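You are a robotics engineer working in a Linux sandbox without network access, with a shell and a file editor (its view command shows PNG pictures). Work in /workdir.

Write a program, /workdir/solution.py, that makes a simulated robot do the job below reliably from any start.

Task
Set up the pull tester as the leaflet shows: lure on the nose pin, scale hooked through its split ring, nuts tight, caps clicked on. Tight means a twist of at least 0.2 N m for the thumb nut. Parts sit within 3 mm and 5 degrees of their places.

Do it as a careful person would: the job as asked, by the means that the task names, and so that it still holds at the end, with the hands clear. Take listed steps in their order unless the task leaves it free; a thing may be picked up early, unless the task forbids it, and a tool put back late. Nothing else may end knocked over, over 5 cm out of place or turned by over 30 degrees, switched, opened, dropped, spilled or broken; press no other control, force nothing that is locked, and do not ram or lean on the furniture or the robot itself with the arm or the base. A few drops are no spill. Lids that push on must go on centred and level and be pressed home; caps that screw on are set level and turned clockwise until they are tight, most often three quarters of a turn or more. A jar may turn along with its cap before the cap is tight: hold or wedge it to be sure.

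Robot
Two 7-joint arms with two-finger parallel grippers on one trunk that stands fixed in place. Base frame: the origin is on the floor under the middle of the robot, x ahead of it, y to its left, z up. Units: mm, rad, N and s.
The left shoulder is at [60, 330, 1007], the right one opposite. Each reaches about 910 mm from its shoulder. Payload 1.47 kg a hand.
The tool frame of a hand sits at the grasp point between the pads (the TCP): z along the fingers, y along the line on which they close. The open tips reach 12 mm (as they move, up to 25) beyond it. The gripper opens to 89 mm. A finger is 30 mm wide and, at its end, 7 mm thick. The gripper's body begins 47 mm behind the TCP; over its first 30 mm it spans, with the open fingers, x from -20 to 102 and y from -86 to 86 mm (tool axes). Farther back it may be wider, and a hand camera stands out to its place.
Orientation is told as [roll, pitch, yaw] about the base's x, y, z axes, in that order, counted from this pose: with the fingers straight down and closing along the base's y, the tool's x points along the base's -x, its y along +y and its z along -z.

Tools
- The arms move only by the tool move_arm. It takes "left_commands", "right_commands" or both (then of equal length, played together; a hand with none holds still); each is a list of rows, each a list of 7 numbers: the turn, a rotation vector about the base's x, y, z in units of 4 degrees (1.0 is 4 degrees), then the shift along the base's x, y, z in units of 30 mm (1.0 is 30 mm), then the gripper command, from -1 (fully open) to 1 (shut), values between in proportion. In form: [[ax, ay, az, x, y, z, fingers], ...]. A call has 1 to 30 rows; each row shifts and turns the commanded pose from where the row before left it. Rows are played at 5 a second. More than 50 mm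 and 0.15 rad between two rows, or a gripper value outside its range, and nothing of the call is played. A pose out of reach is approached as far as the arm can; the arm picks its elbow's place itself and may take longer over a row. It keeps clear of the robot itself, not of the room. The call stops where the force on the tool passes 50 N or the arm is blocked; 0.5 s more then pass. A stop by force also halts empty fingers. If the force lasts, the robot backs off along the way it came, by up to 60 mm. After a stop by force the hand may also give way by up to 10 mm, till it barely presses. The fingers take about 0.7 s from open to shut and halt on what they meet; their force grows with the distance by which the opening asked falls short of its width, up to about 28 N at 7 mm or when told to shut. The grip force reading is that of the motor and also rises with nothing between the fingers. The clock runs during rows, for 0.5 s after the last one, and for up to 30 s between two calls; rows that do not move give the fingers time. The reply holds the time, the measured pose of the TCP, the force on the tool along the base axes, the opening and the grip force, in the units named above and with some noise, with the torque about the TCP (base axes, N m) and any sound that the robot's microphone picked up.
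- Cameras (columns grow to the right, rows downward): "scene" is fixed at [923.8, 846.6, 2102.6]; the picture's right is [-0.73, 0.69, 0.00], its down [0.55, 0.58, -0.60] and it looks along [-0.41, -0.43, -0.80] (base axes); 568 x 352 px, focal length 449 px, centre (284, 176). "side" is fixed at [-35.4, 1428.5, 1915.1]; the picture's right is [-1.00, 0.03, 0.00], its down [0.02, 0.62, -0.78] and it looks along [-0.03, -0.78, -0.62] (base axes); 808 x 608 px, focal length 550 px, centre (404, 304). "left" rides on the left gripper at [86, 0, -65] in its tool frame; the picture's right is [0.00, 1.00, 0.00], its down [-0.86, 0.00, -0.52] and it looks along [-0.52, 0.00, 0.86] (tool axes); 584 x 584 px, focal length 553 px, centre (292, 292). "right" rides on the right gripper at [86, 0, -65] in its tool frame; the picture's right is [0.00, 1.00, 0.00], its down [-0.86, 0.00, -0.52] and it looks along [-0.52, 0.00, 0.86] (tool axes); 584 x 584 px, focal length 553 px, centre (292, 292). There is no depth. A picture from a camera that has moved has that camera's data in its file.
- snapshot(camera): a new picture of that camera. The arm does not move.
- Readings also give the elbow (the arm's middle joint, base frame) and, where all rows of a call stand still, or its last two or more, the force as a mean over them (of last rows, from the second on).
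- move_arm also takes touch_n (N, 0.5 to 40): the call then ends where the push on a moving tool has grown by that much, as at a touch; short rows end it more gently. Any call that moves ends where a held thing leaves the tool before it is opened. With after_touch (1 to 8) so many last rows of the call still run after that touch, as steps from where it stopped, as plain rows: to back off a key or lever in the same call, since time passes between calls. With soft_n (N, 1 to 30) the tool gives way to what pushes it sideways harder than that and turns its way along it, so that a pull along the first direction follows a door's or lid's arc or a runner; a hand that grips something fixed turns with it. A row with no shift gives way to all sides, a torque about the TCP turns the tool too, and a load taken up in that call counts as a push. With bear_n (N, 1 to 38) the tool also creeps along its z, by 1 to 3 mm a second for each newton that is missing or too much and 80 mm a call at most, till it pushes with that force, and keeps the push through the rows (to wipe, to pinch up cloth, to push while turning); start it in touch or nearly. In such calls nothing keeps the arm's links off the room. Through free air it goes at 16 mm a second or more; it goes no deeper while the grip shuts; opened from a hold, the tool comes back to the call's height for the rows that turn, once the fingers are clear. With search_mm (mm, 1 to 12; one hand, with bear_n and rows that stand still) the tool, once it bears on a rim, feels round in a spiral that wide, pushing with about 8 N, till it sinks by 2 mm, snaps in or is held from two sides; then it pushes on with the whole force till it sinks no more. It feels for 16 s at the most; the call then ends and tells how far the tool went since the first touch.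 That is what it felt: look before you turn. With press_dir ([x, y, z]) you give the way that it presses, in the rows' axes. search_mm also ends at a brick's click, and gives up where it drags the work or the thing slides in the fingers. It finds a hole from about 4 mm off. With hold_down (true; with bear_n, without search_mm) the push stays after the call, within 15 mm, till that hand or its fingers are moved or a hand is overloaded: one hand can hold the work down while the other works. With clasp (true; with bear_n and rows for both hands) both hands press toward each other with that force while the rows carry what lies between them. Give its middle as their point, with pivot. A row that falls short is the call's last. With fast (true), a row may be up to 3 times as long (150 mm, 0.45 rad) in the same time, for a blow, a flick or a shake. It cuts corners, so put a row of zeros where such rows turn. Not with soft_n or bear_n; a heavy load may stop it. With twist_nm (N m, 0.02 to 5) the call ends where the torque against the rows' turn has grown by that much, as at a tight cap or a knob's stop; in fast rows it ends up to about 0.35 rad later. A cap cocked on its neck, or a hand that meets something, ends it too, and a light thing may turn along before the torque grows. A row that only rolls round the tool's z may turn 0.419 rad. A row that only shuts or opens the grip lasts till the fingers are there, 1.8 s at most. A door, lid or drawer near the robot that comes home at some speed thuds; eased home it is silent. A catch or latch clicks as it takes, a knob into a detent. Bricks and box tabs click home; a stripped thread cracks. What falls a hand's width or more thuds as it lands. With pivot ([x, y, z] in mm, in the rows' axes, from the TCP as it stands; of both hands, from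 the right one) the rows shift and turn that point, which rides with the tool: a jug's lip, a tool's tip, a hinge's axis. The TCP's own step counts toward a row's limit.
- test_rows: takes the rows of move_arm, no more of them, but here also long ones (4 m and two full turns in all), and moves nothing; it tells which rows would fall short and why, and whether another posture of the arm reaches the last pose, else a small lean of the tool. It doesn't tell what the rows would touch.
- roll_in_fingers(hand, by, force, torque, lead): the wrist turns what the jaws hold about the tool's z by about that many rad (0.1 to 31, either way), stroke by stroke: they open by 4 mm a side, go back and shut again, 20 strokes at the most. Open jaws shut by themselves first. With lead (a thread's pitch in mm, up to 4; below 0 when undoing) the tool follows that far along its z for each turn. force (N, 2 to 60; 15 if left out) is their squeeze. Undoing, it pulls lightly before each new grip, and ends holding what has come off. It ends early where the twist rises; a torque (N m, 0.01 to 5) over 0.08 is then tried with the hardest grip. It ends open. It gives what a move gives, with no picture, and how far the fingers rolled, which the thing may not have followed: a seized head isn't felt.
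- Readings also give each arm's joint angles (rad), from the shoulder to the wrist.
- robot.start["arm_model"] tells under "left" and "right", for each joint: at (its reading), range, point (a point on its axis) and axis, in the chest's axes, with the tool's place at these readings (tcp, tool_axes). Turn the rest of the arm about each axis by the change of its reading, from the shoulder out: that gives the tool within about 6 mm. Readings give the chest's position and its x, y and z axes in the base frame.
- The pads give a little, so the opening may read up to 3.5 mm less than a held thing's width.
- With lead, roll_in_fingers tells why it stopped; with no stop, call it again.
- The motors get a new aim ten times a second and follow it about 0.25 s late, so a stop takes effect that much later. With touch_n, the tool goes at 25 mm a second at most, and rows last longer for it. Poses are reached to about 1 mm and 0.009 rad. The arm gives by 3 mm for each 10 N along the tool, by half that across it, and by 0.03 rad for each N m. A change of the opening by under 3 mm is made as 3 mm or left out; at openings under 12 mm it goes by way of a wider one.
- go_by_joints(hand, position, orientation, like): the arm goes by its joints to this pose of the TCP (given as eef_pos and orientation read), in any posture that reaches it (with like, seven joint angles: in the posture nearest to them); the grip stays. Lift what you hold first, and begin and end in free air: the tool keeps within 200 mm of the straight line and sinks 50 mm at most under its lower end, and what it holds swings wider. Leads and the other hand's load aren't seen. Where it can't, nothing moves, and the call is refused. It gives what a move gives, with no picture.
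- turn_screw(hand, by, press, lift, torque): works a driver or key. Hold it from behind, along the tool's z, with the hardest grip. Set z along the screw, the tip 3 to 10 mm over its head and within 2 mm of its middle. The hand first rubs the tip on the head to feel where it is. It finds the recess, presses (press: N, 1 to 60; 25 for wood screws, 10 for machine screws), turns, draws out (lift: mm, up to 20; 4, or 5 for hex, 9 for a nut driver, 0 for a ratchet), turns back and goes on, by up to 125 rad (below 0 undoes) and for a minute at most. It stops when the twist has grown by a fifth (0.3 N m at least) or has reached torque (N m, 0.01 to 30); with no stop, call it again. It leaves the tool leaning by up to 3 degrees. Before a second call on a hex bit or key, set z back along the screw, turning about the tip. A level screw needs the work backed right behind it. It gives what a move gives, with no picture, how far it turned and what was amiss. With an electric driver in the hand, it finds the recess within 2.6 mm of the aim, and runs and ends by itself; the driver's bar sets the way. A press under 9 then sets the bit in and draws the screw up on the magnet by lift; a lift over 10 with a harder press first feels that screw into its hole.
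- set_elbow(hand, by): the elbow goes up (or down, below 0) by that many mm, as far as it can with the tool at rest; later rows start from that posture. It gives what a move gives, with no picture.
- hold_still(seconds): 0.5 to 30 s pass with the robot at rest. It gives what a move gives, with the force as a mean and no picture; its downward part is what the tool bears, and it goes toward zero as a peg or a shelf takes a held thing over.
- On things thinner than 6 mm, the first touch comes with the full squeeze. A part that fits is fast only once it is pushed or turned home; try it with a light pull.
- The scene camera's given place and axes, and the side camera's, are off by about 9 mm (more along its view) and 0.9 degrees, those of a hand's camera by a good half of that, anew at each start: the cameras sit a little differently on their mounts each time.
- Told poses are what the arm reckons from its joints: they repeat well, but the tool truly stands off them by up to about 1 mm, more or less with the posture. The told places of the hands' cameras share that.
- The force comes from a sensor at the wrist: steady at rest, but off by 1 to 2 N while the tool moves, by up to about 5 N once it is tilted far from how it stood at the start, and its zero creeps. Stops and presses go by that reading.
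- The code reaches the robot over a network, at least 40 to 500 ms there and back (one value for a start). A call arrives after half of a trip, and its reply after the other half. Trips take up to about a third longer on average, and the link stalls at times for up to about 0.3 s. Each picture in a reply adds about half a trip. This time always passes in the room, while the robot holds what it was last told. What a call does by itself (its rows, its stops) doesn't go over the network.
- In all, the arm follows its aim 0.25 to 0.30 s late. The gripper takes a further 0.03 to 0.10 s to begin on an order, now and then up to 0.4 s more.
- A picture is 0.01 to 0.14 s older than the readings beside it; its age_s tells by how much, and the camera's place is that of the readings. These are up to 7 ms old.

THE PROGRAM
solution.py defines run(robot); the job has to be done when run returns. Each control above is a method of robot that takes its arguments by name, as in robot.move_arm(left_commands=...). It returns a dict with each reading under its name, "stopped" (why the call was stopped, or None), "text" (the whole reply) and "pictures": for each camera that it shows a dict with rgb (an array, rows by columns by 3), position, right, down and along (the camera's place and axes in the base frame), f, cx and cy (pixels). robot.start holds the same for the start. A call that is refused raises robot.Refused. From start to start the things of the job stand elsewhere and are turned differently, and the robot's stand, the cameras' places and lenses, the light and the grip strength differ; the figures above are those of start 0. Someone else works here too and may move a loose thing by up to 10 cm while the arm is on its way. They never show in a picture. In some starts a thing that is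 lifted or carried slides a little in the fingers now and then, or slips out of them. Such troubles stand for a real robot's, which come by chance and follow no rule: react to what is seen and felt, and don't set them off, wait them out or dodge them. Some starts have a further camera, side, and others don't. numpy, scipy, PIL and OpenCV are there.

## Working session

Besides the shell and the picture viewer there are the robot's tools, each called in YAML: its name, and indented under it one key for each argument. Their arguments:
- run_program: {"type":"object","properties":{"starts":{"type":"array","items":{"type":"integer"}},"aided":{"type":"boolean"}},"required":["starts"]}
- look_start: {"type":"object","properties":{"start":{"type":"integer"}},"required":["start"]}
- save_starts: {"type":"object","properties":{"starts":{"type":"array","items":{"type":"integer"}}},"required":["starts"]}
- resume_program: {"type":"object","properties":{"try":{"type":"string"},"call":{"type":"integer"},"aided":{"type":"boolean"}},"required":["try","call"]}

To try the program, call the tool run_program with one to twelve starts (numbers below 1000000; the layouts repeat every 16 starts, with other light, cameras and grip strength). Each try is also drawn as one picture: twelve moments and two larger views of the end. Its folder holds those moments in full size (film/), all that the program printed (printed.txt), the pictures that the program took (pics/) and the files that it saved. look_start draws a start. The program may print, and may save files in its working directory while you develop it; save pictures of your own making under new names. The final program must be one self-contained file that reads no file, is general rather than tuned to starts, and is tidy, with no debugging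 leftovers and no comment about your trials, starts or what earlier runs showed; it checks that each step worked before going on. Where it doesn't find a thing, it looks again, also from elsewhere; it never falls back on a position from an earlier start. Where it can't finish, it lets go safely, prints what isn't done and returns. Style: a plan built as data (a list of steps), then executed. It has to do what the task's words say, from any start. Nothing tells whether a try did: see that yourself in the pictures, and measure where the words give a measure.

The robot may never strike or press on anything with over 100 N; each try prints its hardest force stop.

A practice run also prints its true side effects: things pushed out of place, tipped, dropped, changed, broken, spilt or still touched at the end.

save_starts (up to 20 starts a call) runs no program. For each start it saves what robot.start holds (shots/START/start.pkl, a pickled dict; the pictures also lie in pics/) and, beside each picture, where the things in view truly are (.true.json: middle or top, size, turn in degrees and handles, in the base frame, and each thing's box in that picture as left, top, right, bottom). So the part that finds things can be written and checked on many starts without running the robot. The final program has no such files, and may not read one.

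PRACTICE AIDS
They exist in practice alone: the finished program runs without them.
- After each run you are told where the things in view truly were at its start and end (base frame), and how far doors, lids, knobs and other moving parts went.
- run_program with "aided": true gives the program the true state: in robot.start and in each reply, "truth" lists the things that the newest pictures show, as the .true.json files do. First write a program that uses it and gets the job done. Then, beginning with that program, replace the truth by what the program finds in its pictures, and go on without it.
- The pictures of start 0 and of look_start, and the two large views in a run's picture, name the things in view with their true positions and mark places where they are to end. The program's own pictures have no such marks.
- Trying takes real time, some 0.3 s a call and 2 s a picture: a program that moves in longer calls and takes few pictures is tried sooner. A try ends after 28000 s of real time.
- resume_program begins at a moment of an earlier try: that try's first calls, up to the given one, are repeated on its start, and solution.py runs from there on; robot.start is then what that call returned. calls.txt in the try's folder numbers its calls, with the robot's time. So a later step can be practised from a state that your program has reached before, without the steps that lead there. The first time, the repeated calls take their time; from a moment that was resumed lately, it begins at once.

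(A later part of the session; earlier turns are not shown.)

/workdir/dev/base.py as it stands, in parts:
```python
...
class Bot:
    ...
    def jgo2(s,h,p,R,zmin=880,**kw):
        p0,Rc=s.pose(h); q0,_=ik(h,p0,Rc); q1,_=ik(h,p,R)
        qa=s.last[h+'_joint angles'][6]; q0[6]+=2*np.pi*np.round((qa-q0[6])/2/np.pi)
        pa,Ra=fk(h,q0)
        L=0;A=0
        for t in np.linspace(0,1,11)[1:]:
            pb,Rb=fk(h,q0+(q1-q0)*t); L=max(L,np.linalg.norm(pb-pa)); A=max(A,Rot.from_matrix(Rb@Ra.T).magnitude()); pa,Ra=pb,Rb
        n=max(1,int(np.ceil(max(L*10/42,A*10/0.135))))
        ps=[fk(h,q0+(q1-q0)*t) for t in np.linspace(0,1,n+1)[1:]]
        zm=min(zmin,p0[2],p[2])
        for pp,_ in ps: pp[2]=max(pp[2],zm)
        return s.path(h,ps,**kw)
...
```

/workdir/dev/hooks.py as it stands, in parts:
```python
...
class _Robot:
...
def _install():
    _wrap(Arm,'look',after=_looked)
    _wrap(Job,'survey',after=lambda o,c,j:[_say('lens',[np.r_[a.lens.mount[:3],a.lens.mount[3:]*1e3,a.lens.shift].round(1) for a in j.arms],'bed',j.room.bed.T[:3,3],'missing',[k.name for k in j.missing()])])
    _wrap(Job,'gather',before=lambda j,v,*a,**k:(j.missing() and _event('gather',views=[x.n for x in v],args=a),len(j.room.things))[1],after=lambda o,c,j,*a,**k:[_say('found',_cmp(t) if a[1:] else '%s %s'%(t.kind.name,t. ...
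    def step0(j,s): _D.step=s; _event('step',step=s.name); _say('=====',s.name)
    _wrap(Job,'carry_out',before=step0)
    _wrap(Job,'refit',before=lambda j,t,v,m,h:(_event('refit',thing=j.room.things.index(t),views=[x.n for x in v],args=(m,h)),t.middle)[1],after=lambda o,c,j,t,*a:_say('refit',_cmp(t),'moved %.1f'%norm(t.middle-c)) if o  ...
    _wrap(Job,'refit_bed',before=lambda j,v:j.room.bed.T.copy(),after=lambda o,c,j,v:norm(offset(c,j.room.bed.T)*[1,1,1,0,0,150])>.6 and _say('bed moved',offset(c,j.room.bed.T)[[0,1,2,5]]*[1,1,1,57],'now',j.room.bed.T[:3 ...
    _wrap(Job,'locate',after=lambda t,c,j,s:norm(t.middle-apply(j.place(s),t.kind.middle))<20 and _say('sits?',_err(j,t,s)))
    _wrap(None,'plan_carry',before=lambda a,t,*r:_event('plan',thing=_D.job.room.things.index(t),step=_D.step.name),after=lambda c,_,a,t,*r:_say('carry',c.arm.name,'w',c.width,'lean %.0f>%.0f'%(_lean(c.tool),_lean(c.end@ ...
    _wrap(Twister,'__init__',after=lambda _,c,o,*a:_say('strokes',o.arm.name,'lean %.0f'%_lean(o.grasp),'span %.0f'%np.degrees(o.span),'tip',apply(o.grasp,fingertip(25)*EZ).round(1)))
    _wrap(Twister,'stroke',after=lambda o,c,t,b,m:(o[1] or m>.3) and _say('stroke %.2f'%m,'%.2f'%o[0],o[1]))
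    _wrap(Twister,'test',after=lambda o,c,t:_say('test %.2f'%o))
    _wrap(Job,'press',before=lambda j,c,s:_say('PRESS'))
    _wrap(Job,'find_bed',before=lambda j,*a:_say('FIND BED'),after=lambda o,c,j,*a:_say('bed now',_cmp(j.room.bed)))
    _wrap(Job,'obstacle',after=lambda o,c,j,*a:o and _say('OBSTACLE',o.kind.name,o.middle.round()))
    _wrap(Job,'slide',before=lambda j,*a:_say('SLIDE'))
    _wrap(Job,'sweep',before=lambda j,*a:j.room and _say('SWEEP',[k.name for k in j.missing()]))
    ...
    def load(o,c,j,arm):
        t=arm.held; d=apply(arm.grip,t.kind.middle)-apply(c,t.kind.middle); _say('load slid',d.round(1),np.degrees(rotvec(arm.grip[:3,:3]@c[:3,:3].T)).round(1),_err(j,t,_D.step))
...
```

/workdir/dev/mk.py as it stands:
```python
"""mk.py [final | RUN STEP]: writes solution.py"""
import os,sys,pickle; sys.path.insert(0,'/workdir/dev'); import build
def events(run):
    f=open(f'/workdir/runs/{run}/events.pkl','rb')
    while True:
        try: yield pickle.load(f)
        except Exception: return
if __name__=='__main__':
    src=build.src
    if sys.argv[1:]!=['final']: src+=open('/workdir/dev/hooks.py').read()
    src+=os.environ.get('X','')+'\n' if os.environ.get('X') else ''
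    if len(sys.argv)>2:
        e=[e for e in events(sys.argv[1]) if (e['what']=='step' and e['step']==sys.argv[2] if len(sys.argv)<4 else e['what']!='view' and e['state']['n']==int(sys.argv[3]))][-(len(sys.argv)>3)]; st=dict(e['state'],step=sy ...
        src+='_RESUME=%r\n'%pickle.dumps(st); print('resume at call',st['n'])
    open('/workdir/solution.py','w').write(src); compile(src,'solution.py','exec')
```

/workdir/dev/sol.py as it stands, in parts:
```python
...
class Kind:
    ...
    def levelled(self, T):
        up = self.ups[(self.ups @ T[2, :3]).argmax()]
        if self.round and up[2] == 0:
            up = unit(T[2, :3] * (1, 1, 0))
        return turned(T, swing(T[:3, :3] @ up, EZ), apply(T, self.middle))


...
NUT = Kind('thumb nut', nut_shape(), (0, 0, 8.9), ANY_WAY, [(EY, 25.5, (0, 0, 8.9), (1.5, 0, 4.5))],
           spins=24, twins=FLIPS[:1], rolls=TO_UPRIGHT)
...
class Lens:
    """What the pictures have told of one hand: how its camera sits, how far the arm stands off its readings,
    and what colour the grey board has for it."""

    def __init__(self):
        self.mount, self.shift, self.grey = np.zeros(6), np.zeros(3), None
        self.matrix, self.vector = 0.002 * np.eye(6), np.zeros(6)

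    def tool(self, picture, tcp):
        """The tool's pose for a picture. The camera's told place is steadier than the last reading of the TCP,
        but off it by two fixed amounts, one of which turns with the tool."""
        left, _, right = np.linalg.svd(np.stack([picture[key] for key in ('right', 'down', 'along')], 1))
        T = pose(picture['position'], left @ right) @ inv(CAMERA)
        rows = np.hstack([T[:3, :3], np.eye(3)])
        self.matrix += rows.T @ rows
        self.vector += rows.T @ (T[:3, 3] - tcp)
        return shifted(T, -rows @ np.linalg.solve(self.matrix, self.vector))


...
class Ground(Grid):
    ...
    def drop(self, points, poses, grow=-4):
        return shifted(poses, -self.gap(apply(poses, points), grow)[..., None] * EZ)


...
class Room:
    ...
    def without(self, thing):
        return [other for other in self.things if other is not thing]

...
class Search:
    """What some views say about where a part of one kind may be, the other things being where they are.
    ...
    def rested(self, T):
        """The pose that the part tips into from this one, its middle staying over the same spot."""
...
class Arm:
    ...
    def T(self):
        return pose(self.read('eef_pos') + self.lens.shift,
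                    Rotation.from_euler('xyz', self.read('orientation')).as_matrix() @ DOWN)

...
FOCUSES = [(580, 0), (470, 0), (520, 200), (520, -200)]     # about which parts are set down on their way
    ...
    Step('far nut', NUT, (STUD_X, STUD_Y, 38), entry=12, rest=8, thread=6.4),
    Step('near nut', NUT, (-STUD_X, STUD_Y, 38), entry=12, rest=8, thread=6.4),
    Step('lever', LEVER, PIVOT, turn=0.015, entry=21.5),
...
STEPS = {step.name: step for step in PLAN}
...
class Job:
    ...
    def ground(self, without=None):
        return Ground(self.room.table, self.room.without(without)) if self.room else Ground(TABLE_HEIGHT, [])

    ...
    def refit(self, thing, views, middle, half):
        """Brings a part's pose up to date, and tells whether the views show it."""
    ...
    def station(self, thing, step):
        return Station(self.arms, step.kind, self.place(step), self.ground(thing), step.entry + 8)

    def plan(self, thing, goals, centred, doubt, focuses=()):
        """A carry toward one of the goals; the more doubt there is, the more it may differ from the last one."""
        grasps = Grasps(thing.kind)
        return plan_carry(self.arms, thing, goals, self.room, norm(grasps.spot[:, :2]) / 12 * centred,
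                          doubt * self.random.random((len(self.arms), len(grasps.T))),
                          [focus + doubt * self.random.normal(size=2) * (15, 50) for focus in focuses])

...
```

```bash
cd /workdir && cat src/f_plan.py; for s in 114 111 120 117; do echo == $s; grep -n "BAD\|SETBACK\|LOST\|FORGOT\|SWEEP\|SHOVE\|OBST" runs/022_start$s/mylog.txt | cut -c1-170 | head -12; done
```

```text
# ---------------------------------------------------------------------------
# Choosing views, grasps and places to set a part down between two grasps
# ---------------------------------------------------------------------------

SLACK = 4.5     # between an open finger and the part
FOCUSES = [(580, 0), (470, 0), (520, 200), (520, -200)]     # about which parts are set down on their way
TIGHT = 0.21    # N m
PITCH = 1.0     # of the studs' thread


def facing(eyes, target, ups):
    """The poses of the tool for which the camera looks from each eye at the target."""
    along = unit(target - eyes)
    right = unit(np.cross(along, ups))
    return pose(eyes, np.stack([right, np.cross(along, right), along], -1)) @ inv(CAMERA)


def choose_view(arms, target, distance, ground, in_the_way, taken, rolled, face):
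    """An arm and a pose from which it sees the target, well apart from the views already taken.

    `rolled` is the weight of having the camera turned differently about its own axis too;
    `face` is the normal of a face that is not to be seen edge on."""
    far, slant, heading, roll = (a.ravel() for a in np.meshgrid(
        (1, 1.2, 1.5, 2), (0.2, 0.45, 0.7), np.arange(12) * PI / 6, np.arange(8) * PI / 4))
    rays = np.column_stack([np.sin(slant) * np.cos(heading), np.sin(slant) * np.sin(heading), np.cos(slant)])
    tools = facing(target + distance * far[:, None] * rays, target, rot(roll[:, None] * EZ) @ EX)
    points = apply(tools, hand_outline())
    free = (tools[:, 2, 2] < -math.cos(STEEPEST)) & (ground.gap(points, 20) > 20)
    free &= points[..., 2].min(1) > ground.table + 95
    sight = target + rays[:, None] * np.arange(15, 200, 6)[:, None]
    costs = 3 * far + 2 * np.abs(slant - 0.47) + 3 * (in_the_way.gap(sight) < 0) + np.where(free, 0, np.inf)
    costs += 5 * np.maximum(1 - np.abs(rays @ face) / 0.33, 0)
    for view in taken:
        costs += 4 * np.maximum(1 - np.arccos(np.clip(rays @ unit(view.eye - target), -1, 1)) / 0.9, 0)
        costs += rolled * np.maximum(tools[:, :3, 1] @ view.tool[:3, 1], 0)
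    costs = np.array([costs + arm.strain(tools) + 1.5 * arm.parked
                      + 0.6 * np.abs(arm.joints(tools)[0] - arm.read('joint angles')).max(1) for arm in arms])
    which, best = np.unravel_index(costs.argmin(), costs.shape)
    if np.isinf(costs[which, best]):
        raise Setback('no hand can look there')
    return arms[which], tools[best]


@functools.cache
class Grasps:
    """The ways to grip a kind of part: the tool's pose in the part's frame, the width, where the pads bear, a cost."""

    def __init__(self, kind):
        found = [grasp for hold in kind.holds for grasp in self.around(kind, *hold)]
        self.T, self.width, self.spot, self.cost = map(np.array, zip(*found))

    @staticmethod
    def around(kind, axis, width, centre, half):
        face = np.unique(np.array(list(itertools.product(np.linspace(-1, 1, 7), repeat=3))) * half, axis=0)
        boxes = np.sort(hand_boxes(width + 1, width + 2 * SLACK), axis=-1)
        cloud = thinned(kind.shape.cloud, 5) - centre
        asides = (-10, -5, 0, 5, 10) if kind.round else (-10, 0, 10)
        for y, angle in itertools.product((axis, -axis), np.arange(36) * PI / 18):
            z = rot(angle * axis) @ np.roll(axis, 1)
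            R = np.stack([np.cross(y, z), y, z], 1)
            spots, body = face @ R, cloud @ R
            reaches = [(spots[:, 2].min() + depth, asides, 3) for depth in (3.2, 5, 7.5, 11, 16, 24)]
            if kind.sheet and abs(z[0]) > 0.7:      # where it lies flat, the pads' corners go down to its underside
                deepest = (kind.sheet / 2 - 0.4 - 15 * abs(R[0, 0])) / abs(z[0])
                reaches += [(deepest - aside * R[0, 0] / z[0], [aside], 1.4) for aside in (-16, -12, 0, 12, 16)]
            for tip, xs, least in reaches:
                origins = np.outer(xs, EX) + (tip - fingertip(width)) * EZ
                near = body[(np.abs(body[:, 1]) > width / 2) | (body[:, 2] < origins[0, 2] - 45), None]
                for origin in origins if tip < spots[:, 2].max() + 8 else ():
                    inset = np.minimum(15 - np.abs(spots[:, 0] - origin[0]), tip - spots[:, 2])
                    in_the_way = ((near - origin > boxes[..., 0]) & (near - origin < boxes[..., 1])).all(-1)
                    if inset.max() > least and not in_the_way.any():
                        touched = face[inset > 0] + centre
                        spot = touched.mean(0)
                        cost = 6 / inset.max() + 4 / (2 + norm(touched.std(0))) + norm(spot - kind.middle) / 60
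                        yield pose(centre + R @ origin, R), width, spot, cost


def approach(T):
    """The way along which the open fingers leave a part: as near to straight up as their planes allow."""
    return unit(EZ - T[2, 1] * T[:3, 1])


def rate_tools(arms, tools, widths, ground, rise):
    """A cost for each arm and each pose of the tool; infinite where it can't get there, or rise from there."""
    costs = np.where(tools[:, 2, 2] < -math.cos(STEEPEST), 3 * (1 + tools[:, 2, 2]), np.inf)
    for width in np.unique(widths):
        ends, body = hand_points(width, width + 2 * SLACK)
        checks = ((hand_outline(width, width + 2 * SLACK), 0, 0.2, 0.2), (ends, 2, 0.2, 3), (body, 8, 4, 10))
        for points, grow, least, ample in checks:
            left = np.flatnonzero(np.isfinite(costs) & (widths == width))
            for some in np.array_split(left, 1 + len(left) * len(points) // 50000):
                placed = apply(tools[some], points)
                gap, crowded = ground.gap(placed, grow), grow and ground.gap(placed, grow + 7) < -8
                costs[some] += np.where(gap > least, np.maximum(1 - gap / ample, 0) + 6 * (gap < 1.2) + crowded, np.inf)
    left, costs = np.isfinite(costs), np.tile(costs, (len(arms), 1))
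    costs[:, left] += [np.maximum(arm.strain(tools[left]), arm.strain(shifted(tools[left], rise * EZ))) for arm in arms]
    return costs


class Station:
    """A pose of a part, and what it costs each arm to have each grasp on it there.

    With `askew`, the pads may also meet the part at so slight an angle that it rolls into line as they shut."""

    def __init__(self, arms, kind, T, ground, rise=25, askew=(0,)):
        grasps = Grasps(kind)
        spins, angles = np.repeat(kind.spins, len(askew), axis=0), np.tile(askew, len(kind.spins))
        tools = np.array([T @ spin @ turned(grasps.T, angle * grasps.T[:, :3, 0], grasps.spot) if angle
                          else T @ spin @ grasps.T for spin, angle in zip(spins, angles)])
        costs = rate_tools(arms, tools.reshape(-1, 4, 4), np.tile(grasps.width, len(tools)), ground, rise)
        costs = costs.reshape(len(arms), len(tools), -1) + 20 * np.abs(angles)[:, None]
        costs += 2 * np.abs(tools[..., 2, 1]) * kind.round
        best = costs.argmin(1)
        self.costs, self.poses = costs.min(1), T @ spins[best]
        self.tools = np.float32(tools[best, np.arange(len(grasps.T))])


def free_places(kind, R, room, ground, focus):
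    """Poses with this tilt on flat, empty spots near the focus."""
    grid = Grid((570, 0), (130, 300), 10.0)
    spots = grid.points(0).reshape(-1, 3)
    for yaw in np.arange(0, 2 * PI, 2 * PI if kind.round and abs(R[2, 2]) > 0.9 else PI / 6):
        poses = pose(spots - rot(yaw * EZ) @ R @ kind.middle, rot(yaw * EZ) @ R)
        space = ground.space(room)[ground.index(apply(poses, kind.shape.skin))].min(1)
        merit = np.minimum(space, 40) - np.abs(spots[:, 1] - focus[1]) / 8 - np.maximum(spots[:, 0] - focus[0], 0) / 4
        merit[space < 10] = -np.inf
        if np.isfinite(merit.max()):
            yield ground.drop(kind.shape.hull, poses[merit.argmax()], 0)


def stopovers(arms, kind, room, ground, focus):
    """(station where the part is let go, station where it then lies, cost) for each way to set it down."""
    for i, rest in enumerate(kind.rests):
        size = np.ptp(kind.shape.hull @ rest.T, axis=0)
        for T in free_places(kind, rest, room, ground, focus):
            lying = Station(arms, kind, T, ground)
            yield lying, lying, 3 + 0.5 * size[2] / size[:2].min()
            for lean in (lean for index, lean in kind.rolls if index == i):
                leaning = ground.drop(kind.shape.hull, turned(T, T[:3, :3] @ lean, apply(T, kind.middle)), 0)
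                yield Station(arms, kind, leaning, ground), lying, 5


Carry = collections.namedtuple('Carry', 'arm grasp width start tool end last')


def plan_carry(arms, thing, goals, room, last_costs, doubts, focuses):
    """The next carry on the cheapest way to one of the goals, which are Stations.

    Stopovers near the focuses change the grasp or the arm."""
    kind, grasps, ground = thing.kind, Grasps(thing.kind), Ground(room.table, room.without(thing))
    start = Station(arms, kind, thing.T, ground)
    if start.costs.min() > 2:
        start = Station(arms, kind, thing.T, ground, askew=(0, -0.12, 0.12))
    if np.isinf(start.costs.min()):
        raise Miss(f'no grasp fits the {kind.name} where it lies')
    grip, ways, onward = grasps.cost + doubts, [], [goal.costs + last_costs for goal in goals]
    totals, least = start.costs + grip + np.array(onward), (start.costs + grip).min() + np.min(onward + grip[None])
    for count, focus in enumerate(focuses):
        if totals.min() > least + (25 if count else 4):
            ways += stopovers(arms, kind, room, ground, focus)
            for _ in range(4):
                best = np.min(onward, axis=0) + grip
                onward[len(goals):] = [put.costs + cost + (get.costs + best).min() for put, get, cost in ways]
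            totals = start.costs + grip + np.array(onward)
    stations = goals + [put for put, _, _ in ways]
    if np.isinf(totals.min()):
        raise Miss(f'no grasp takes the {kind.name} to its place')
    where, arm, i = np.unravel_index(totals.argmin(), totals.shape)
    return Carry(arms[arm], grasps.T[i], grasps.width[i], start.poses[arm, i], start.tools[arm, i].astype(float),
                 stations[where].poses[arm, i], where < len(goals))


def rate_pushes(arms, points, grounds):
    """The cheapest way to have the ends of the shut fingers at these points in turn: cost, arm and tool poses."""
    lean, heading = (a.reshape(-1, 1) for a in np.meshgrid(np.arange(-4, 5) * 0.15, np.arange(24) * PI / 12))
    R = rot(heading * EZ) @ rot(lean * EY) @ DOWN
    corners = np.column_stack([-15 * np.sign(R[:, 2, 0].round(3)), 0 * lean, fingertip(0) + 0 * lean])
    tools = pose(points[:, None] - (R @ corners[..., None])[..., 0], R)
    costs = sum(rate_tools(arms, stop, np.zeros(len(R)), ground, 25) for stop, ground in zip(tools, grounds))
    which, best = np.unravel_index((costs + 0.5 * (lean[:, 0] != 0)).argmin(), costs.shape)
    return costs[which, best], arms[which], tools[:, best]


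def choose_shove(arms, thing, room, random):
    """How to move a part out into the open: an arm, the first and last pose of its tool, and whether the fingertips
    drag the part by its top or else push it from behind."""
    ground, cluttered = Ground(room.table, room.without(thing)), Ground(room.table, room.things)
    skin, cloud = apply(thing.T, thing.shape.skin), apply(thing.T, thing.shape.cloud) - thing.middle
    skin, top = skin[ground.gap(skin[:, None], -3) > -2], cloud[norm(cloud[:, :2]) < 12, 2].max()
    found = [(math.inf, None, None, None)]
    for way, length in itertools.product(rot(np.outer(np.arange(12) * PI / 6, EZ)) @ EX, (20, 40, 70)):
        path = skin + np.linspace(0, length, 12)[:, None, None] * way
        if not len(skin) or ground.gap(path, -3).min() < -2 or not room.bare[room.grid.index(path[-1])].all():
            continue
        met = cloud[np.abs(cloud @ np.cross(way, EZ)) < 10]
        rear = -(met @ way).min()
        line = thing.middle + (np.linspace(-22, length - 8, 12) - rear)[:, None] * way
        line[:, 2] = ground.height(line, 16).max() + 1.9
        means = [(True, 10, thing.middle + top * EZ + np.outer((0, length), way), ground)]
        if line[0, 2] < thing.middle[2] + met[:, 2].max() - 3:
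            means.append((False, rear / 4, line[[0, -1]], cluttered))
        space = min(ground.space(room)[ground.index(path[-1])].min(), 20)
        for drags, risk, points, at_first in means:
            cost, arm, tools = rate_pushes(arms, points, (at_first, ground))
            found.append((cost + risk - space / 2 + length / 10 + 3 * random.random(), arm, tools, drags))
    cost, *shove = min(found, key=operator.itemgetter(0))
    if np.isinf(cost):
        raise Setback(f'the {thing.kind.name} can be neither gripped nor pushed free')
    return shove


class Twister:
    """The arm and the grasp that turn the nut at this place in the least time, stroke by stroke."""

    def __init__(self, arms, place, ground):
        grasps, count = Grasps(NUT), len(NUT.spins)
        tools = ((place @ NUT.spins)[:, None] @ grasps.T).reshape(-1, 4, 4)
        costs = rate_tools(arms, tools, np.tile(grasps.width, count), ground, 35).reshape(len(arms), count, -1)
        paces = 0.095 / np.sqrt(np.maximum(norm(grasps.T[:, :2, 2]), 0.1))
        off_centre = np.abs(apply(inv(grasps.T), NUT.middle)[:, 0])     # a nut near the pads' edge works its way out
        grip, spans = grasps.cost + (off_centre / 6) ** 2, np.arange(2, 20)
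        totals = np.array([np.max([np.roll(costs, i, axis=1) for i in range(span + 1)], axis=0)
                           + grip + 12 / span + 0.5 / paces for span in spans])
        if np.isinf(totals.min()):
            raise Setback('no hand can turn the nut')
        span, arm, first, i = np.unravel_index(totals.argmin(), totals.shape)
        self.arm, self.grasp, self.width, self.pace = arms[arm], grasps.T[i], grasps.width[i], paces[i]
        self.start, self.span = place @ NUT.spins[first], spans[span] * 2 * PI / count

    def tool(self, angle):
        """The tool's pose so far into a stroke."""
        return self.start @ pose(-angle / (2 * PI) * PITCH * EZ, rot(-angle * EZ)) @ self.grasp

    def angle(self):
        D = inv(self.start) @ self.arm.T @ inv(self.grasp)
        return self.span / 2 + wrap(-math.atan2(D[1, 0], D[0, 0]) - self.span / 2)

    def turn(self, to, **options):
        angles = np.linspace(self.angle(), to, 2 + int(abs(to - self.angle()) / self.pace))[1:]
        return self.arm.play([self.tool(angle) for angle in angles], fast=bool(self.pace > 0.14), **options)

    def check_grip(self):
        if abs(self.arm.read('gripper_width') - self.width) > 3:
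            raise Setback('the nut is not between the fingers')

    def grip(self):
        self.arm.fingers(0)
        self.check_grip()

    def back(self):
        self.check_grip()
        self.arm.fingers(self.width + 2 * SLACK)
        if self.turn(0):
            raise Setback('the hand met something at the nut')

    def stroke(self, by, most):
        """Turns the nut by that angle or till the twist has grown by `most`. Tells how far, and whether it resisted."""
        self.grip()
        resisted, angle = self.turn(min(by, self.span), twist_nm=most), self.angle()
        self.back()
        return angle, resisted

    def twist(self):
        lever = (self.arm.T[:3, 3] - self.start[:3, 3]) / 1000
        return (self.arm.read('ft_torque') + np.cross(lever, self.arm.read('contact_force')))[2]

    def test(self):
        """The twist that the nut bears as the fingers go slowly over one of its flats."""
        idle, loaded = [], []
        for _ in range(3):
            self.arm.stay()
            idle.append(self.twist())
        self.grip()
        for angle in np.linspace(0.08, min(self.span, 0.7), 9):
            self.turn(angle)
            loaded.append(self.twist())
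            if loaded[-1] > np.mean(idle) + 2 * TIGHT:
                break
        self.back()
        return np.mean(sorted(loaded)[-2:]) - np.mean(idle)
== 114
115:602 1239s 246c  SETBACK the scale does not go into its place
118:618 1268s 248c  SWEEP []
== 111
139:698 1215s 251c  FORGOT guard at [614.8 -59.5 781.7] tilt 12.5 /0 err [-6.2 -4.5  0.7] dyaw 3 BAD
152:739 1290s 261c  SETBACK the guard slipped out of the fingers
== 120
133:596 1060s 229c  SETBACK the post slipped out of the fingers
== 117
35:125 240s 125c  refit lure at [705.1 197.5 785.1] tilt 4.5 /0 err [0.1 0.5 0.1] dyaw 0 BAD moved 1.3
66:265 522s 163c  SETBACK the thumb nut is no longer where it was
67:275 535s 164c  LOST thumb nut [546. 251. 759.]
```

```bash
cd /workdir && sed -n 96,135p runs/022_start114/mylog.txt | cut -c1-190; ./dev/x 300 <<'EOF'
r=Run('022_start119',400)
for n in (338,363):
    e,j,V,t=r.load('refit',n)
    print(j.refit(t,V,*e['args']),cmp(t))
    for a in j.arms: a.readings.update({a.name+'_joint angles':np.array([0.661, -0.379, -0.286, 2.238, -0.108, 1.272, -2.712])}) if hasattr(a,'readings') else None
    step=STEPS['near nut']
    for k in range(5):
        try: c=j.plan(t,[j.station(t,step)],step.feel,0,FOCUSES)
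        except Exception as x: print('ERR',repr(x)); break
        lean=lambda T:np.degrees(np.arccos(np.clip(-T[2,2],-1,1)))
        print(' carry',c.arm.name,'lean %.0f>%.0f'%(lean(c.tool),lean(c.end@c.grasp)),c.end[:3,3].round(),'tilt %.0f'%np.degrees(np.arccos(np.clip(c.end[2,2],-1,1))),c.last)
        if c.last: break
        s=Search(NUT,V,j.room,j.room.without(t)); t.T=s.rested(c.end); t.T=s.ground.drop(t.shape.cloud,NUT.levelled(t.T),-1); print('   rests tilt %.0f'%np.degrees(np.arccos(np.clip(t.T[2,2],-1,1))))
EOF
```

```text
536 1094s 214c  refit pivot cap at [785.5 -37.3 784.3] tilt 0.2 /0 err [-0.5 -0.3 -0.7] dyaw 0 moved 0.2
536 1094s 214c  sits? off [ 0.1 -0.   0.2] [ 0.   0.2 -0. ]
536 1094s 214c  ===== scale
542 1105s 218c  refit scale at [ 764.9 -261.3  762.3] tilt 7.1 /7 err [-0.1 -1.3  0.3] dyaw -0 moved 1.1
542 1105s 233c  carry right w 28 lean -16>-10 tip [ 0.  -1.   2.6] via [540.   0. 748.] tilt 0
554 1152s 234c  load slid [-0.4  0.   0.6] [-0.4 -0.4  0.2] off [-215.3  -42.3  -15.1] [-0.6 -0.5  0.2]
565 1169s 238c  refit scale at [539.6   5.7 747.8] tilt 2.9 /3 err [-0.4 -0.3 -0.2] dyaw 0 moved 3.3
565 1169s 240c  carry left w 28 lean 27>30 tip [ 0.  -0.8  6.6] last
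579 1204s 242c  load slid [0.3 0.  0.5] [-0.1 -0.8 -0.1] off [-0.2  0.3 24.5] [ 0.7  0.3 -0.2]
579 1204s 242c  bed moved [ 1.52  0.4  -0.08 -0.97] now [757.06  93.08 764.01]
583 1210s 243c  load slid [0. 0. 0.] [-0.  -0.3 -0.1] off [-0.5 -0.2  5.5] [0.5 0.1 0.2]
583 1210s 243c  bed moved [ 1.35 -0.46 -0.02 -0.58] now [758.41  92.6  763.99]
585 1213s 243c  load slid [0.  0.  0.1] [-0.1 -0.  -0. ] off [-1.1  0.5 23.9] [0.6 0.1 0.4]
589 1219s 244c  load slid [ 0.   0.  -0.1] [-0.  -0.2 -0.1] off [-0.2  1.6  7. ] [ 0.6 -0.   0.2]
591 1222s 244c  load slid [-0.   0.   0.1] [0. 0. 0.] off [-0.3  1.4 25.2] [ 0.6 -0.   0.2]
595 1228s 245c  load slid [0. 0. 0.] [-0.  -0.1 -0. ] off [1.3 0.4 7.1] [0.4 0.  0.1]
597 1231s 246c  load slid [-0.  -0.   0.1] [0.  0.1 0.1] off [ 0.3  0.3 24.5] [ 0.4 -0.1  0.2]
601 1237s 246c  load slid [ 0. -0. -0.] [ 0.1 -0.1  0. ] off [ 0.6 -1.3  7.4] [ 0.  -0.   0.1]
601 1237s 246c  bed moved [ 0.12 -0.65  0.03 -0.22] now [758.44  92.27 763.96]
602 1239s 246c  SETBACK the scale does not go into its place
607 1250s 247c  load slid [-0.   0.   0.2] [-0.2  0.1  0. ] off [-217.1  -40.3  -19. ] [ 2.6 -0.2  1.8]
618 1268s 248c  FIND BED
618 1268s 248c  SWEEP []
650 1311s 255c  bed moved [-0.02 -8.15 -0.26 -0.33] now [755.73  92.79 763.74]
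650 1311s 257c  bed now bed at [755.7  92.8 781.7] tilt 0.0 /0 err [ 0.7 -0.2 -0.3] dyaw -0
650 1311s 259c  refit scale at [539.7   5.9 748.6] tilt 3.2 /3 err [ 0.7 -0.1  0.6] dyaw -0 moved 1.1
650 1311s 260c   ===== lever
656 1328s 262c   refit lever at [729.5 -38.5 785. ] tilt 0.8 /0 err [ 0.5 -0.5 -0. ] dyaw 0 moved 0.1
656 1328s 263c   sits? off [ 0.1 -0.6 -0.3] [-0.7  0.4  0.3]
662 1337s 267c  refit scale at [539.3   5.8 748. ] tilt 3.1 /3 err [ 0.3 -0.2  0. ] dyaw 0 moved 0.7
662 1337s 268c  carry left w 28 lean 27>30 tip [ 0.  10.4  6. ] last
676 1370s 270c  load slid [0.5 0.1 1.2] [ 0.1 -0.6  0.1] off [ 0.4 -1.1 24.4] [ 0.8 -0.1  0.2]
680 1377s 271c  load slid [0.1 0.  0.1] [ 0.  -0.3  0. ] off [0.1 0.7 1.6] [ 0.5 -0.1 -0.2]
689 1391s 275c  refit scale at [756.1  48.2 788. ] tilt 0.0 /0 err [ 0.1  0.2 -0. ] dyaw -0 moved 0.9
689 1391s 275c  sits? off [0.5 1.7 1.4] [-0.  -0.  -0.3]
689 1391s 275c  ===== peg cap
696 1404s 278c  refit peg cap at [627.7 129.7 758. ] tilt 0.0 /0 err [ 0.7 -0.3  0. ] dyaw 0 moved 0.5
696 1404s 280c  carry left w 19 lean -30>-30 tip [ 8.1  0.  13. ] last
709 1438s 282c  load slid [-0.5 -0.  -0.1] [-0.2 -0.5  0.1] off [ 0.6  0.5 19.6] [ 0.2 -0.3  0. ]
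709 1438s 282c  bed moved [ 0.47  0.43 -0.43 -0.04] now [756.11  92.94 763.88]
True thumb nut at [672.8 219.4 770.2] tilt 179.9 /180 err [-0.2 -0.6 -0.8] dyaw 0
 carry left lean 30>61 [561. -20. 763.] tilt 90 False
   rests tilt 90
 carry left lean 10>10 [589. -20. 763.] tilt 90 False
   rests tilt 90
 carry left lean 40>50 [673. 149. 802.] tilt 0 True
True thumb nut at [673.6 150.6 809.3] tilt 179.6 /180 err [-0.4  0.6  0.3] dyaw 0
 carry left lean 40>50 [561. -20. 763.] tilt 90 False
   rests tilt 90
 carry left lean 10>10 [589. -20. 763.] tilt 90 False
   rests tilt 90
 carry left lean 40>50 [674. 150. 802.] tilt 0 True
```

```bash
cd /workdir && python3 dev/mk.py final && cp -r src data/src_023 && cp solution.py data/sol_023.py && awk 'length>120{print FILENAME": "FNR}' solution.py; wc -l solution.py; grep -n "open(\|pickle\|truth\|import \|print(" solution.py; head -30 solution.py
```

```text
2196 solution.py
7:import collections
8:import functools
9:import itertools
10:import math
11:import operator
13:import cv2
14:import numpy as np
15:from scipy.spatial import ConvexHull
16:from scipy.spatial.transform import Rotation
2171:                print(f'{step.name}: {trouble}')
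2183:                print(f'The {arm.name} hand is not parked: {trouble}')
2194:        print(f'Stopped: {reason}.')
2196:    print('Not done: ' + ', '.join(step.name for step in left) if left else 'The pull tester is set up.')
"""Sets up the pull tester as its leaflet shows.

The hands' cameras chart the table and find each part by fitting its shape to their pictures. PLAN lists the steps.
For each, the robot looks at the part and does the next thing that it needs (carry it, seat it, screw it down or press
it home), and goes on only when a new look shows the part in its place.
"""
import collections
import functools
import itertools
import math
import operator

import cv2
import numpy as np
from scipy.spatial import ConvexHull
from scipy.spatial.transform import Rotation

# ---------------------------------------------------------------------------
# Poses: 4 x 4 matrices, mm and rad
# ---------------------------------------------------------------------------

EX, EY, EZ = np.eye(3)
PI = math.pi


def dot(a, b):
    return np.einsum('...i,...i', a, b)


def norm(v):
```

run_program:
  starts: [123,124,125,126,127,128]
  aided: false

```text
start 123: the program ran to its end; ended at 1303 s after 672 calls; force stops 0; side effects: none; picture: runs/023_start123/film.png
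truly, at the start (base frame, mm): lure cradle middle [705.0, 325.0, 758.0], turned -90.0 degrees; striped pike lure middle [494.0, 28.0, 749.0], turned -97.0 degrees; clamp bridge middle [629.0, 453.0, 753.0], turned 158.0 degrees; pull lever middle [643.0, -294.0, 771.0], turned 16.0 degrees; brass spring scale middle [615.0, -49.0, 758.0], turned 87.0 degrees; grooved guard post middle [575.0, 40.0, 780.0], turned -90.0 degrees; grooved guard post middle [526.0, -179.0, 780.0], turned -130.0 degrees; amber guard middle [570.0, -105.0, 781.0], turned -90.0 degrees; thumb nut middle [559.0, 217.0, 757.0], turned -36.0 degrees; thumb nut middle [519.0, 383.0, 747.0], turned -167.0 degrees; pivot cap middle [559.0, -223.0, 758.0], turned 158.0 degrees; peg cap middle [574.0, -317.0, 758.0], turned -76.0 degrees; tester board middle [645.0, 20.0, 751.0], turned -90.0 degrees
truly, at the end (base frame, mm): lure cradle middle [704.0, 151.0, 772.0], turned -90.0 degrees; striped pike lure middle [706.0, 147.0, 785.0], turned -89.0 degrees; clamp bridge middle [705.0, 151.0, 789.0], turned -90.0 degrees; pull lever middle [679.0, -86.0, 785.0], turned -90.0 degrees; brass spring scale middle [705.0, -3.0, 788.0], turned -90.0 degrees; grooved guard post middle [669.0, 102.0, 794.0], turned -90.0 degrees; grooved guard post middle [669.0, 29.0, 794.0], turned 90.0 degrees; amber guard middle [669.0, 66.0, 809.0], turned -90.0 degrees; thumb nut middle [737.0, 151.0, 809.0], turned -34.0 degrees; thumb nut middle [673.0, 151.0, 809.0], turned 171.0 degrees; pivot cap middle [736.0, -86.0, 785.0], turned -147.0 degrees; peg cap middle [706.0, -86.0, 804.0], turned 47.0 degrees
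The pull tester is set up.

start 124: the program ran to its end; ended at 1241 s after 722 calls; force stops 0; side effects: none; picture: runs/023_start124/film.png
truly, at the start (base frame, mm): lure cradle middle [755.0, 425.0, 758.0], turned -90.0 degrees; striped pike lure middle [595.0, 281.0, 759.0], turned 58.0 degrees; clamp bridge middle [650.0, 468.0, 760.0], turned 164.0 degrees; pull lever middle [698.0, -124.0, 771.0], turned -25.0 degrees; brass spring scale middle [821.0, -219.0, 761.0], turned 124.0 degrees; grooved guard post middle [625.0, 140.0, 780.0], turned -90.0 degrees; grooved guard post middle [555.0, -264.0, 748.0], turned 37.0 degrees; amber guard middle [620.0, -5.0, 781.0], turned -90.0 degrees; thumb nut middle [560.0, 116.0, 747.0], turned -47.0 degrees; thumb nut middle [558.0, 445.0, 747.0], turned 137.0 degrees; pivot cap middle [666.0, 162.0, 758.0], turned -84.0 degrees; peg cap middle [531.0, 20.0, 748.0], turned 45.0 degrees; tester board middle [695.0, 120.0, 751.0], turned -90.0 degrees
truly, at the end (base frame, mm): lure cradle middle [755.0, 250.0, 772.0], turned -90.0 degrees; striped pike lure middle [756.0, 246.0, 785.0], turned -89.0 degrees; clamp bridge middle [755.0, 250.0, 789.0], turned 90.0 degrees; pull lever middle [730.0, 11.0, 785.0], turned -88.0 degrees; brass spring scale middle [756.0, 96.0, 788.0], turned -90.0 degrees; grooved guard post middle [720.0, 202.0, 794.0], turned -90.0 degrees; grooved guard post middle [720.0, 128.0, 794.0], turned 90.0 degrees; amber guard middle [720.0, 165.0, 809.0], turned 90.0 degrees; thumb nut middle [788.0, 250.0, 809.0], turned 139.0 degrees; thumb nut middle [724.0, 250.0, 809.0], turned 166.0 degrees; pivot cap middle [786.0, 13.0, 785.0], turned 46.0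 degrees; peg cap middle [756.0, 12.0, 804.0], turned 128.0 degrees
The pull tester is set up.

start 125: the program ran to its end; ended at 1335 s after 717 calls; force stops 0; side effects: none; picture: runs/023_start125/film.png
truly, at the start (base frame, mm): lure cradle middle [705.0, 225.0, 758.0], turned -90.0 degrees; striped pike lure middle [496.0, 43.0, 752.0], turned -17.0 degrees; clamp bridge middle [690.0, 156.0, 763.0], turned -90.0 degrees; pull lever middle [625.0, -323.0, 771.0], turned 50.0 degrees; brass spring scale middle [654.0, -445.0, 751.0], turned 178.0 degrees; grooved guard post middle [575.0, -60.0, 780.0], turned -90.0 degrees; grooved guard post middle [600.0, -167.0, 780.0], turned 33.0 degrees; amber guard middle [570.0, -205.0, 781.0], turned -90.0 degrees; thumb nut middle [517.0, -51.0, 751.0], turned -101.0 degrees; thumb nut middle [555.0, 260.0, 757.0], turned -77.0 degrees; pivot cap middle [511.0, -172.0, 749.0], turned 92.0 degrees; peg cap middle [793.0, -394.0, 748.0], turned 52.0 degrees; tester board middle [645.0, -80.0, 751.0], turned -90.0 degrees; pull tester bed middle [705.0, -57.0, 782.0], turned -90.0 degrees
truly, at the end (base frame, mm): lure cradle middle [705.0, 50.0, 772.0], turned -90.0 degrees; striped pike lure middle [706.0, 47.0, 785.0], turned -90.0 degrees; clamp bridge middle [706.0, 49.0, 789.0], turned -90.0 degrees; pull lever middle [679.0, -187.0, 785.0], turned -90.0 degrees; brass spring scale middle [705.0, -104.0, 788.0], turned -91.0 degrees; grooved guard post middle [670.0, 2.0, 794.0], turned -90.0 degrees; grooved guard post middle [669.0, -72.0, 794.0], turned 90.0 degrees; amber guard middle [670.0, -35.0, 809.0], turned -90.0 degrees; thumb nut middle [737.0, 50.0, 809.0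], turned 80.0 degrees; thumb nut middle [673.0, 50.0, 809.0], turned -103.0 degrees; pivot cap middle [735.0, -187.0, 785.0], turned -6.0 degrees; peg cap middle [706.0, -187.0, 804.0], turned 135.0 degrees
The pull tester is set up.

start 126: the program ran to its end; ended at 1566 s after 754 calls; force stops 0; side effects: none; picture: runs/023_start126/film.png
truly, at the start (base frame, mm): lure cradle middle [705.0, 325.0, 758.0], turned -90.0 degrees; striped pike lure middle [507.0, 324.0, 752.0], turned -57.0 degrees; clamp bridge middle [552.0, 181.0, 763.0], turned 68.0 degrees; pull lever middle [518.0, -288.0, 770.0], turned -61.0 degrees; brass spring scale middle [678.0, -330.0, 755.0], turned -58.0 degrees; grooved guard post middle [575.0, 40.0, 780.0], turned -90.0 degrees; grooved guard post middle [607.0, -32.0, 780.0], turned 126.0 degrees; amber guard middle [570.0, -105.0, 781.0], turned -90.0 degrees; thumb nut middle [570.0, 414.0, 747.0], turned -88.0 degrees; thumb nut middle [616.0, 91.0, 757.0], turned -149.0 degrees; pivot cap middle [477.0, -126.0, 749.0], turned -106.0 degrees; peg cap middle [795.0, -162.0, 748.0], turned -8.0 degrees; tester board middle [645.0, 20.0, 751.0], turned -90.0 degrees
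truly, at the end (base frame, mm): lure cradle middle [706.0, 150.0, 772.0], turned -91.0 degrees; striped pike lure middle [708.0, 147.0, 785.0], turned -89.0 degrees; clamp bridge middle [706.0, 150.0, 789.0], turned 90.0 degrees; pull lever middle [680.0, -87.0, 785.0], turned -90.0 degrees; brass spring scale middle [707.0, -4.0, 788.0], turned -90.0 degrees; grooved guard post middle [670.0, 103.0, 794.0], turned -90.0 degrees; grooved guard post middle [670.0, 28.0, 794.0], turned 90.0 degrees; amber guard middle [670.0, 66.0, 809.0], turned 90.0 degrees; thumb nut middle [674.0, 150.0, 809.0], turned 56.0 degrees; thumb nut middle [738.0, 150.0, 809.0], turned -76.0 degrees; pivot cap middle [736.0, -87.0, 785.0], turned 86.0 degrees; peg cap middle [706.0, -87.0, 804.0], turned 40.0 degrees
The pull tester is set up.

start 127: the program ran to its end; ended at 1180 s after 684 calls; force stops 0; side effects: none; picture: runs/023_start127/film.png
truly, at the start (base frame, mm): lure cradle middle [755.0, 375.0, 758.0], turned -90.0 degrees; striped pike lure middle [650.0, 212.0, 759.0], turned -90.0 degrees; clamp bridge middle [604.0, 223.0, 763.0], turned -174.0 degrees; pull lever middle [710.0, -177.0, 771.0], turned 0.0 degrees; brass spring scale middle [790.0, -244.0, 764.0], turned 93.0 degrees; grooved guard post middle [625.0, 90.0, 780.0], turned -90.0 degrees; grooved guard post middle [675.0, 39.0, 780.0], turned -142.0 degrees; amber guard middle [620.0, -55.0, 781.0], turned -90.0 degrees; thumb nut middle [526.0, 151.0, 747.0], turned -173.0 degrees; thumb nut middle [635.0, 450.0, 747.0], turned -63.0 degrees; pivot cap middle [638.0, -273.0, 758.0], turned -44.0 degrees; peg cap middle [533.0, 60.0, 748.0], turned 92.0 degrees
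truly, at the end (base frame, mm): lure cradle middle [754.0, 201.0, 772.0], turned -90.0 degrees; striped pike lure middle [755.0, 197.0, 785.0], turned -90.0 degrees; clamp bridge middle [754.0, 201.0, 789.0], turned -90.0 degrees; pull lever middle [728.0, -35.0, 785.0], turned -91.0 degrees; brass spring scale middle [790.0, -244.0, 764.0], turned 93.0 degrees; grooved guard post middle [625.0, 90.0, 780.0], turned -90.0 degrees; grooved guard post middle [675.0, 39.0, 780.0], turned -142.0 degrees; amber guard middle [620.0, -55.0, 781.0], turned -90.0 degrees; thumb nut middle [786.0, 201.0, 809.0], turned -119.0 degrees; thumb nut middle [722.0, 201.0, 809.0], turned 57.0 degrees; peg cap middle [533.0, 60.0, 748.0], turned 92.0 degrees
Stopped: the pivot cap is not to be found.
Not done: pivot cap, scale, peg cap, left post, right post, guard, lever, scale

start 128: the program ran to its end; ended at 1492 s after 885 calls; force stops 0; side effects: tester post1 on the floor; picture: runs/023_start128/film.png
truly, at the start (base frame, mm): lure cradle middle [755.0, 275.0, 758.0], turned -90.0 degrees; striped pike lure middle [576.0, 291.0, 759.0], turned -139.0 degrees; clamp bridge middle [595.0, 165.0, 763.0], turned 72.0 degrees; pull lever middle [559.0, -9.0, 767.0], turned -166.0 degrees; brass spring scale middle [710.0, -352.0, 757.0], turned -85.0 degrees; grooved guard post middle [625.0, -10.0, 780.0], turned -90.0 degrees; grooved guard post middle [675.0, -161.0, 780.0], turned -85.0 degrees; amber guard middle [620.0, -155.0, 781.0], turned -90.0 degrees; thumb nut middle [663.0, 309.0, 757.0], turned -102.0 degrees; thumb nut middle [739.0, 356.0, 747.0], turned 77.0 degrees; pivot cap middle [609.0, -390.0, 748.0], turned 109.0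 degrees; peg cap middle [585.0, -317.0, 758.0], turned 163.0 degrees
truly, at the end (base frame, mm): lure cradle middle [755.0, 100.0, 772.0], turned -89.0 degrees; striped pike lure middle [757.0, 96.0, 785.0], turned -89.0 degrees; clamp bridge middle [756.0, 100.0, 789.0], turned 90.0 degrees; pull lever middle [729.0, -137.0, 785.0], turned -90.0 degrees; brass spring scale middle [756.0, -54.0, 788.0], turned -90.0 degrees; grooved guard post middle [719.0, 52.0, 794.0], turned -90.0 degrees; grooved guard post middle [663.0, -322.0, 8.0], turned -73.0 degrees; amber guard middle [620.0, -155.0, 781.0], turned -90.0 degrees; thumb nut middle [788.0, 100.0, 809.0], turned -73.0 degrees; thumb nut middle [724.0, 100.0, 809.0], turned -52.0 degrees; pivot cap middle [786.0, -137.0, 785.0], turned -142.0 degrees; peg cap middle [756.0, -137.0, 804.0], turned 133.0 degrees
near nut: the thumb nut slipped out of the fingers
Stopped: the post is not to be found.
Not done: right post, guard, lever, scale
```

View /workdir/runs/023_start128/film.png

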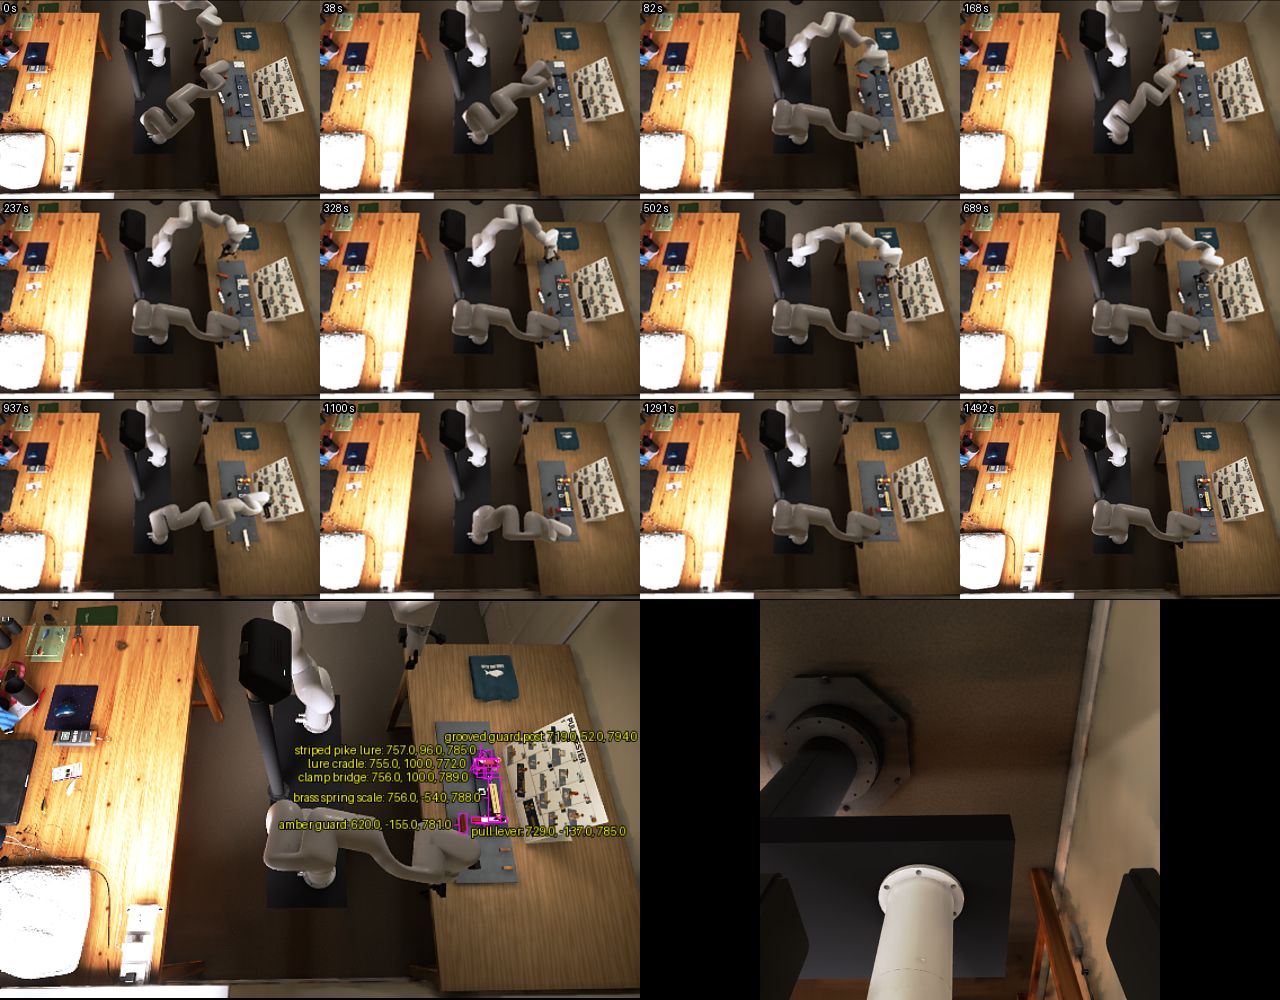

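```bash
cd /workdir; ls runs/023_start128 runs/023_start128/film; ls runs/023_start128/pics | wc -l; ls runs/023_start128/pics | head -8; head -c 1500 runs/023_start128/calls.txt; echo; grep -n -i "thud\|heard" runs/023_start128/calls.txt | cut -c1-250 | head -20; cat runs/023_start128/pics/$(ls runs/023_start128/pics | grep json | sed -n 10p)
```

```text
runs/023_start128:
calls.txt
film
film.png
pics
printed.txt
solution.py

runs/023_start128/film:
00_0s.png
01_38s.png
02_82s.png
03_168s.png
04_237s.png
05_328s.png
06_502s.png
07_689s.png
08_937s.png
09_1100s.png
10_1291s.png
11_1492s.png
352
000_left.json
000_left.png
000_right.json
000_right.png
000_scene.json
000_scene.png
000_side.json
000_side.png
1 3.8 s go_by_joints
2 4.5 s move_arm
3 7.8 s go_by_joints
4 8.5 s move_arm
5 8.6 s snapshot
6 10.2 s go_by_joints
7 11.0 s move_arm
8 11.1 s snapshot
9 12.7 s go_by_joints
10 13.5 s move_arm
11 13.5 s snapshot
12 15.9 s go_by_joints
13 17.5 s move_arm
14 17.6 s snapshot
15 19.4 s go_by_joints
16 20.1 s move_arm
17 20.2 s snapshot
18 22.6 s go_by_joints
19 23.4 s move_arm
20 25.6 s go_by_joints
21 26.4 s move_arm
22 26.4 s snapshot
23 29.0 s go_by_joints
24 30.5 s move_arm
25 30.6 s snapshot
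26 32.5 s go_by_joints
27 33.3 s move_arm
28 33.4 s snapshot
29 35.1 s go_by_joints
30 35.9 s move_arm
31 36.0 s snapshot
32 37.9 s go_by_joints
33 38.6 s move_arm
34 38.7 s snapshot
35 48.4 s go_by_joints
36 49.2 s move_arm
37 49.3 s snapshot
38 52.1 s go_by_joints
39 52.9 s move_arm
40 52.9 s snapshot
41 56.1 s go_by_joints
42 56.9 s move_arm
43 57.0 s snapshot
44 59.3 s go_by_joints
45 60.1 s move_arm
46 60.1 s snapshot
47 63.1 s go_by_joints
48 63.9 s move_arm
49 67.2 s go_by_joints
50 68.8 s move_arm
51 68.8 s snapshot
52 71.4 s go_by_joints
53 72.2 s move_arm
54 72.2 s snapshot
55 75.0 s go_by_joints
56 75.8 s move_arm
57 75.9 s snapshot
58 82.4 s go_by_joints
59 83.2 s move_arm
60 83.2 s snapshot
61 117.1 s go_by_joints
62 117.9 s move_arm
63 118.0 s snapshot
64 120.5 s go_by_joints
65 122.1 s move_arm
66 122.1 s snapshot
67 123.8 s go_by_joints
68 124.6 s move_arm
69 124.6 s snapshot
70 127.0 s go_by_joints
71 128.6 s move_arm
72 128.6 s snapshot
73 130.5 s go_by_joints
74 131.3 s
{"position": [621.6, -491.1, 1189.6], "right": [-0.0001, -0.9941, 0.1083], "down": [-0.9995, -0.0032, -0.0316], "along": [0.0318, -0.1082, -0.9937], "f": 553.2, "cx": 292.0, "cy": 292.0, "age_s": 0.026}
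```

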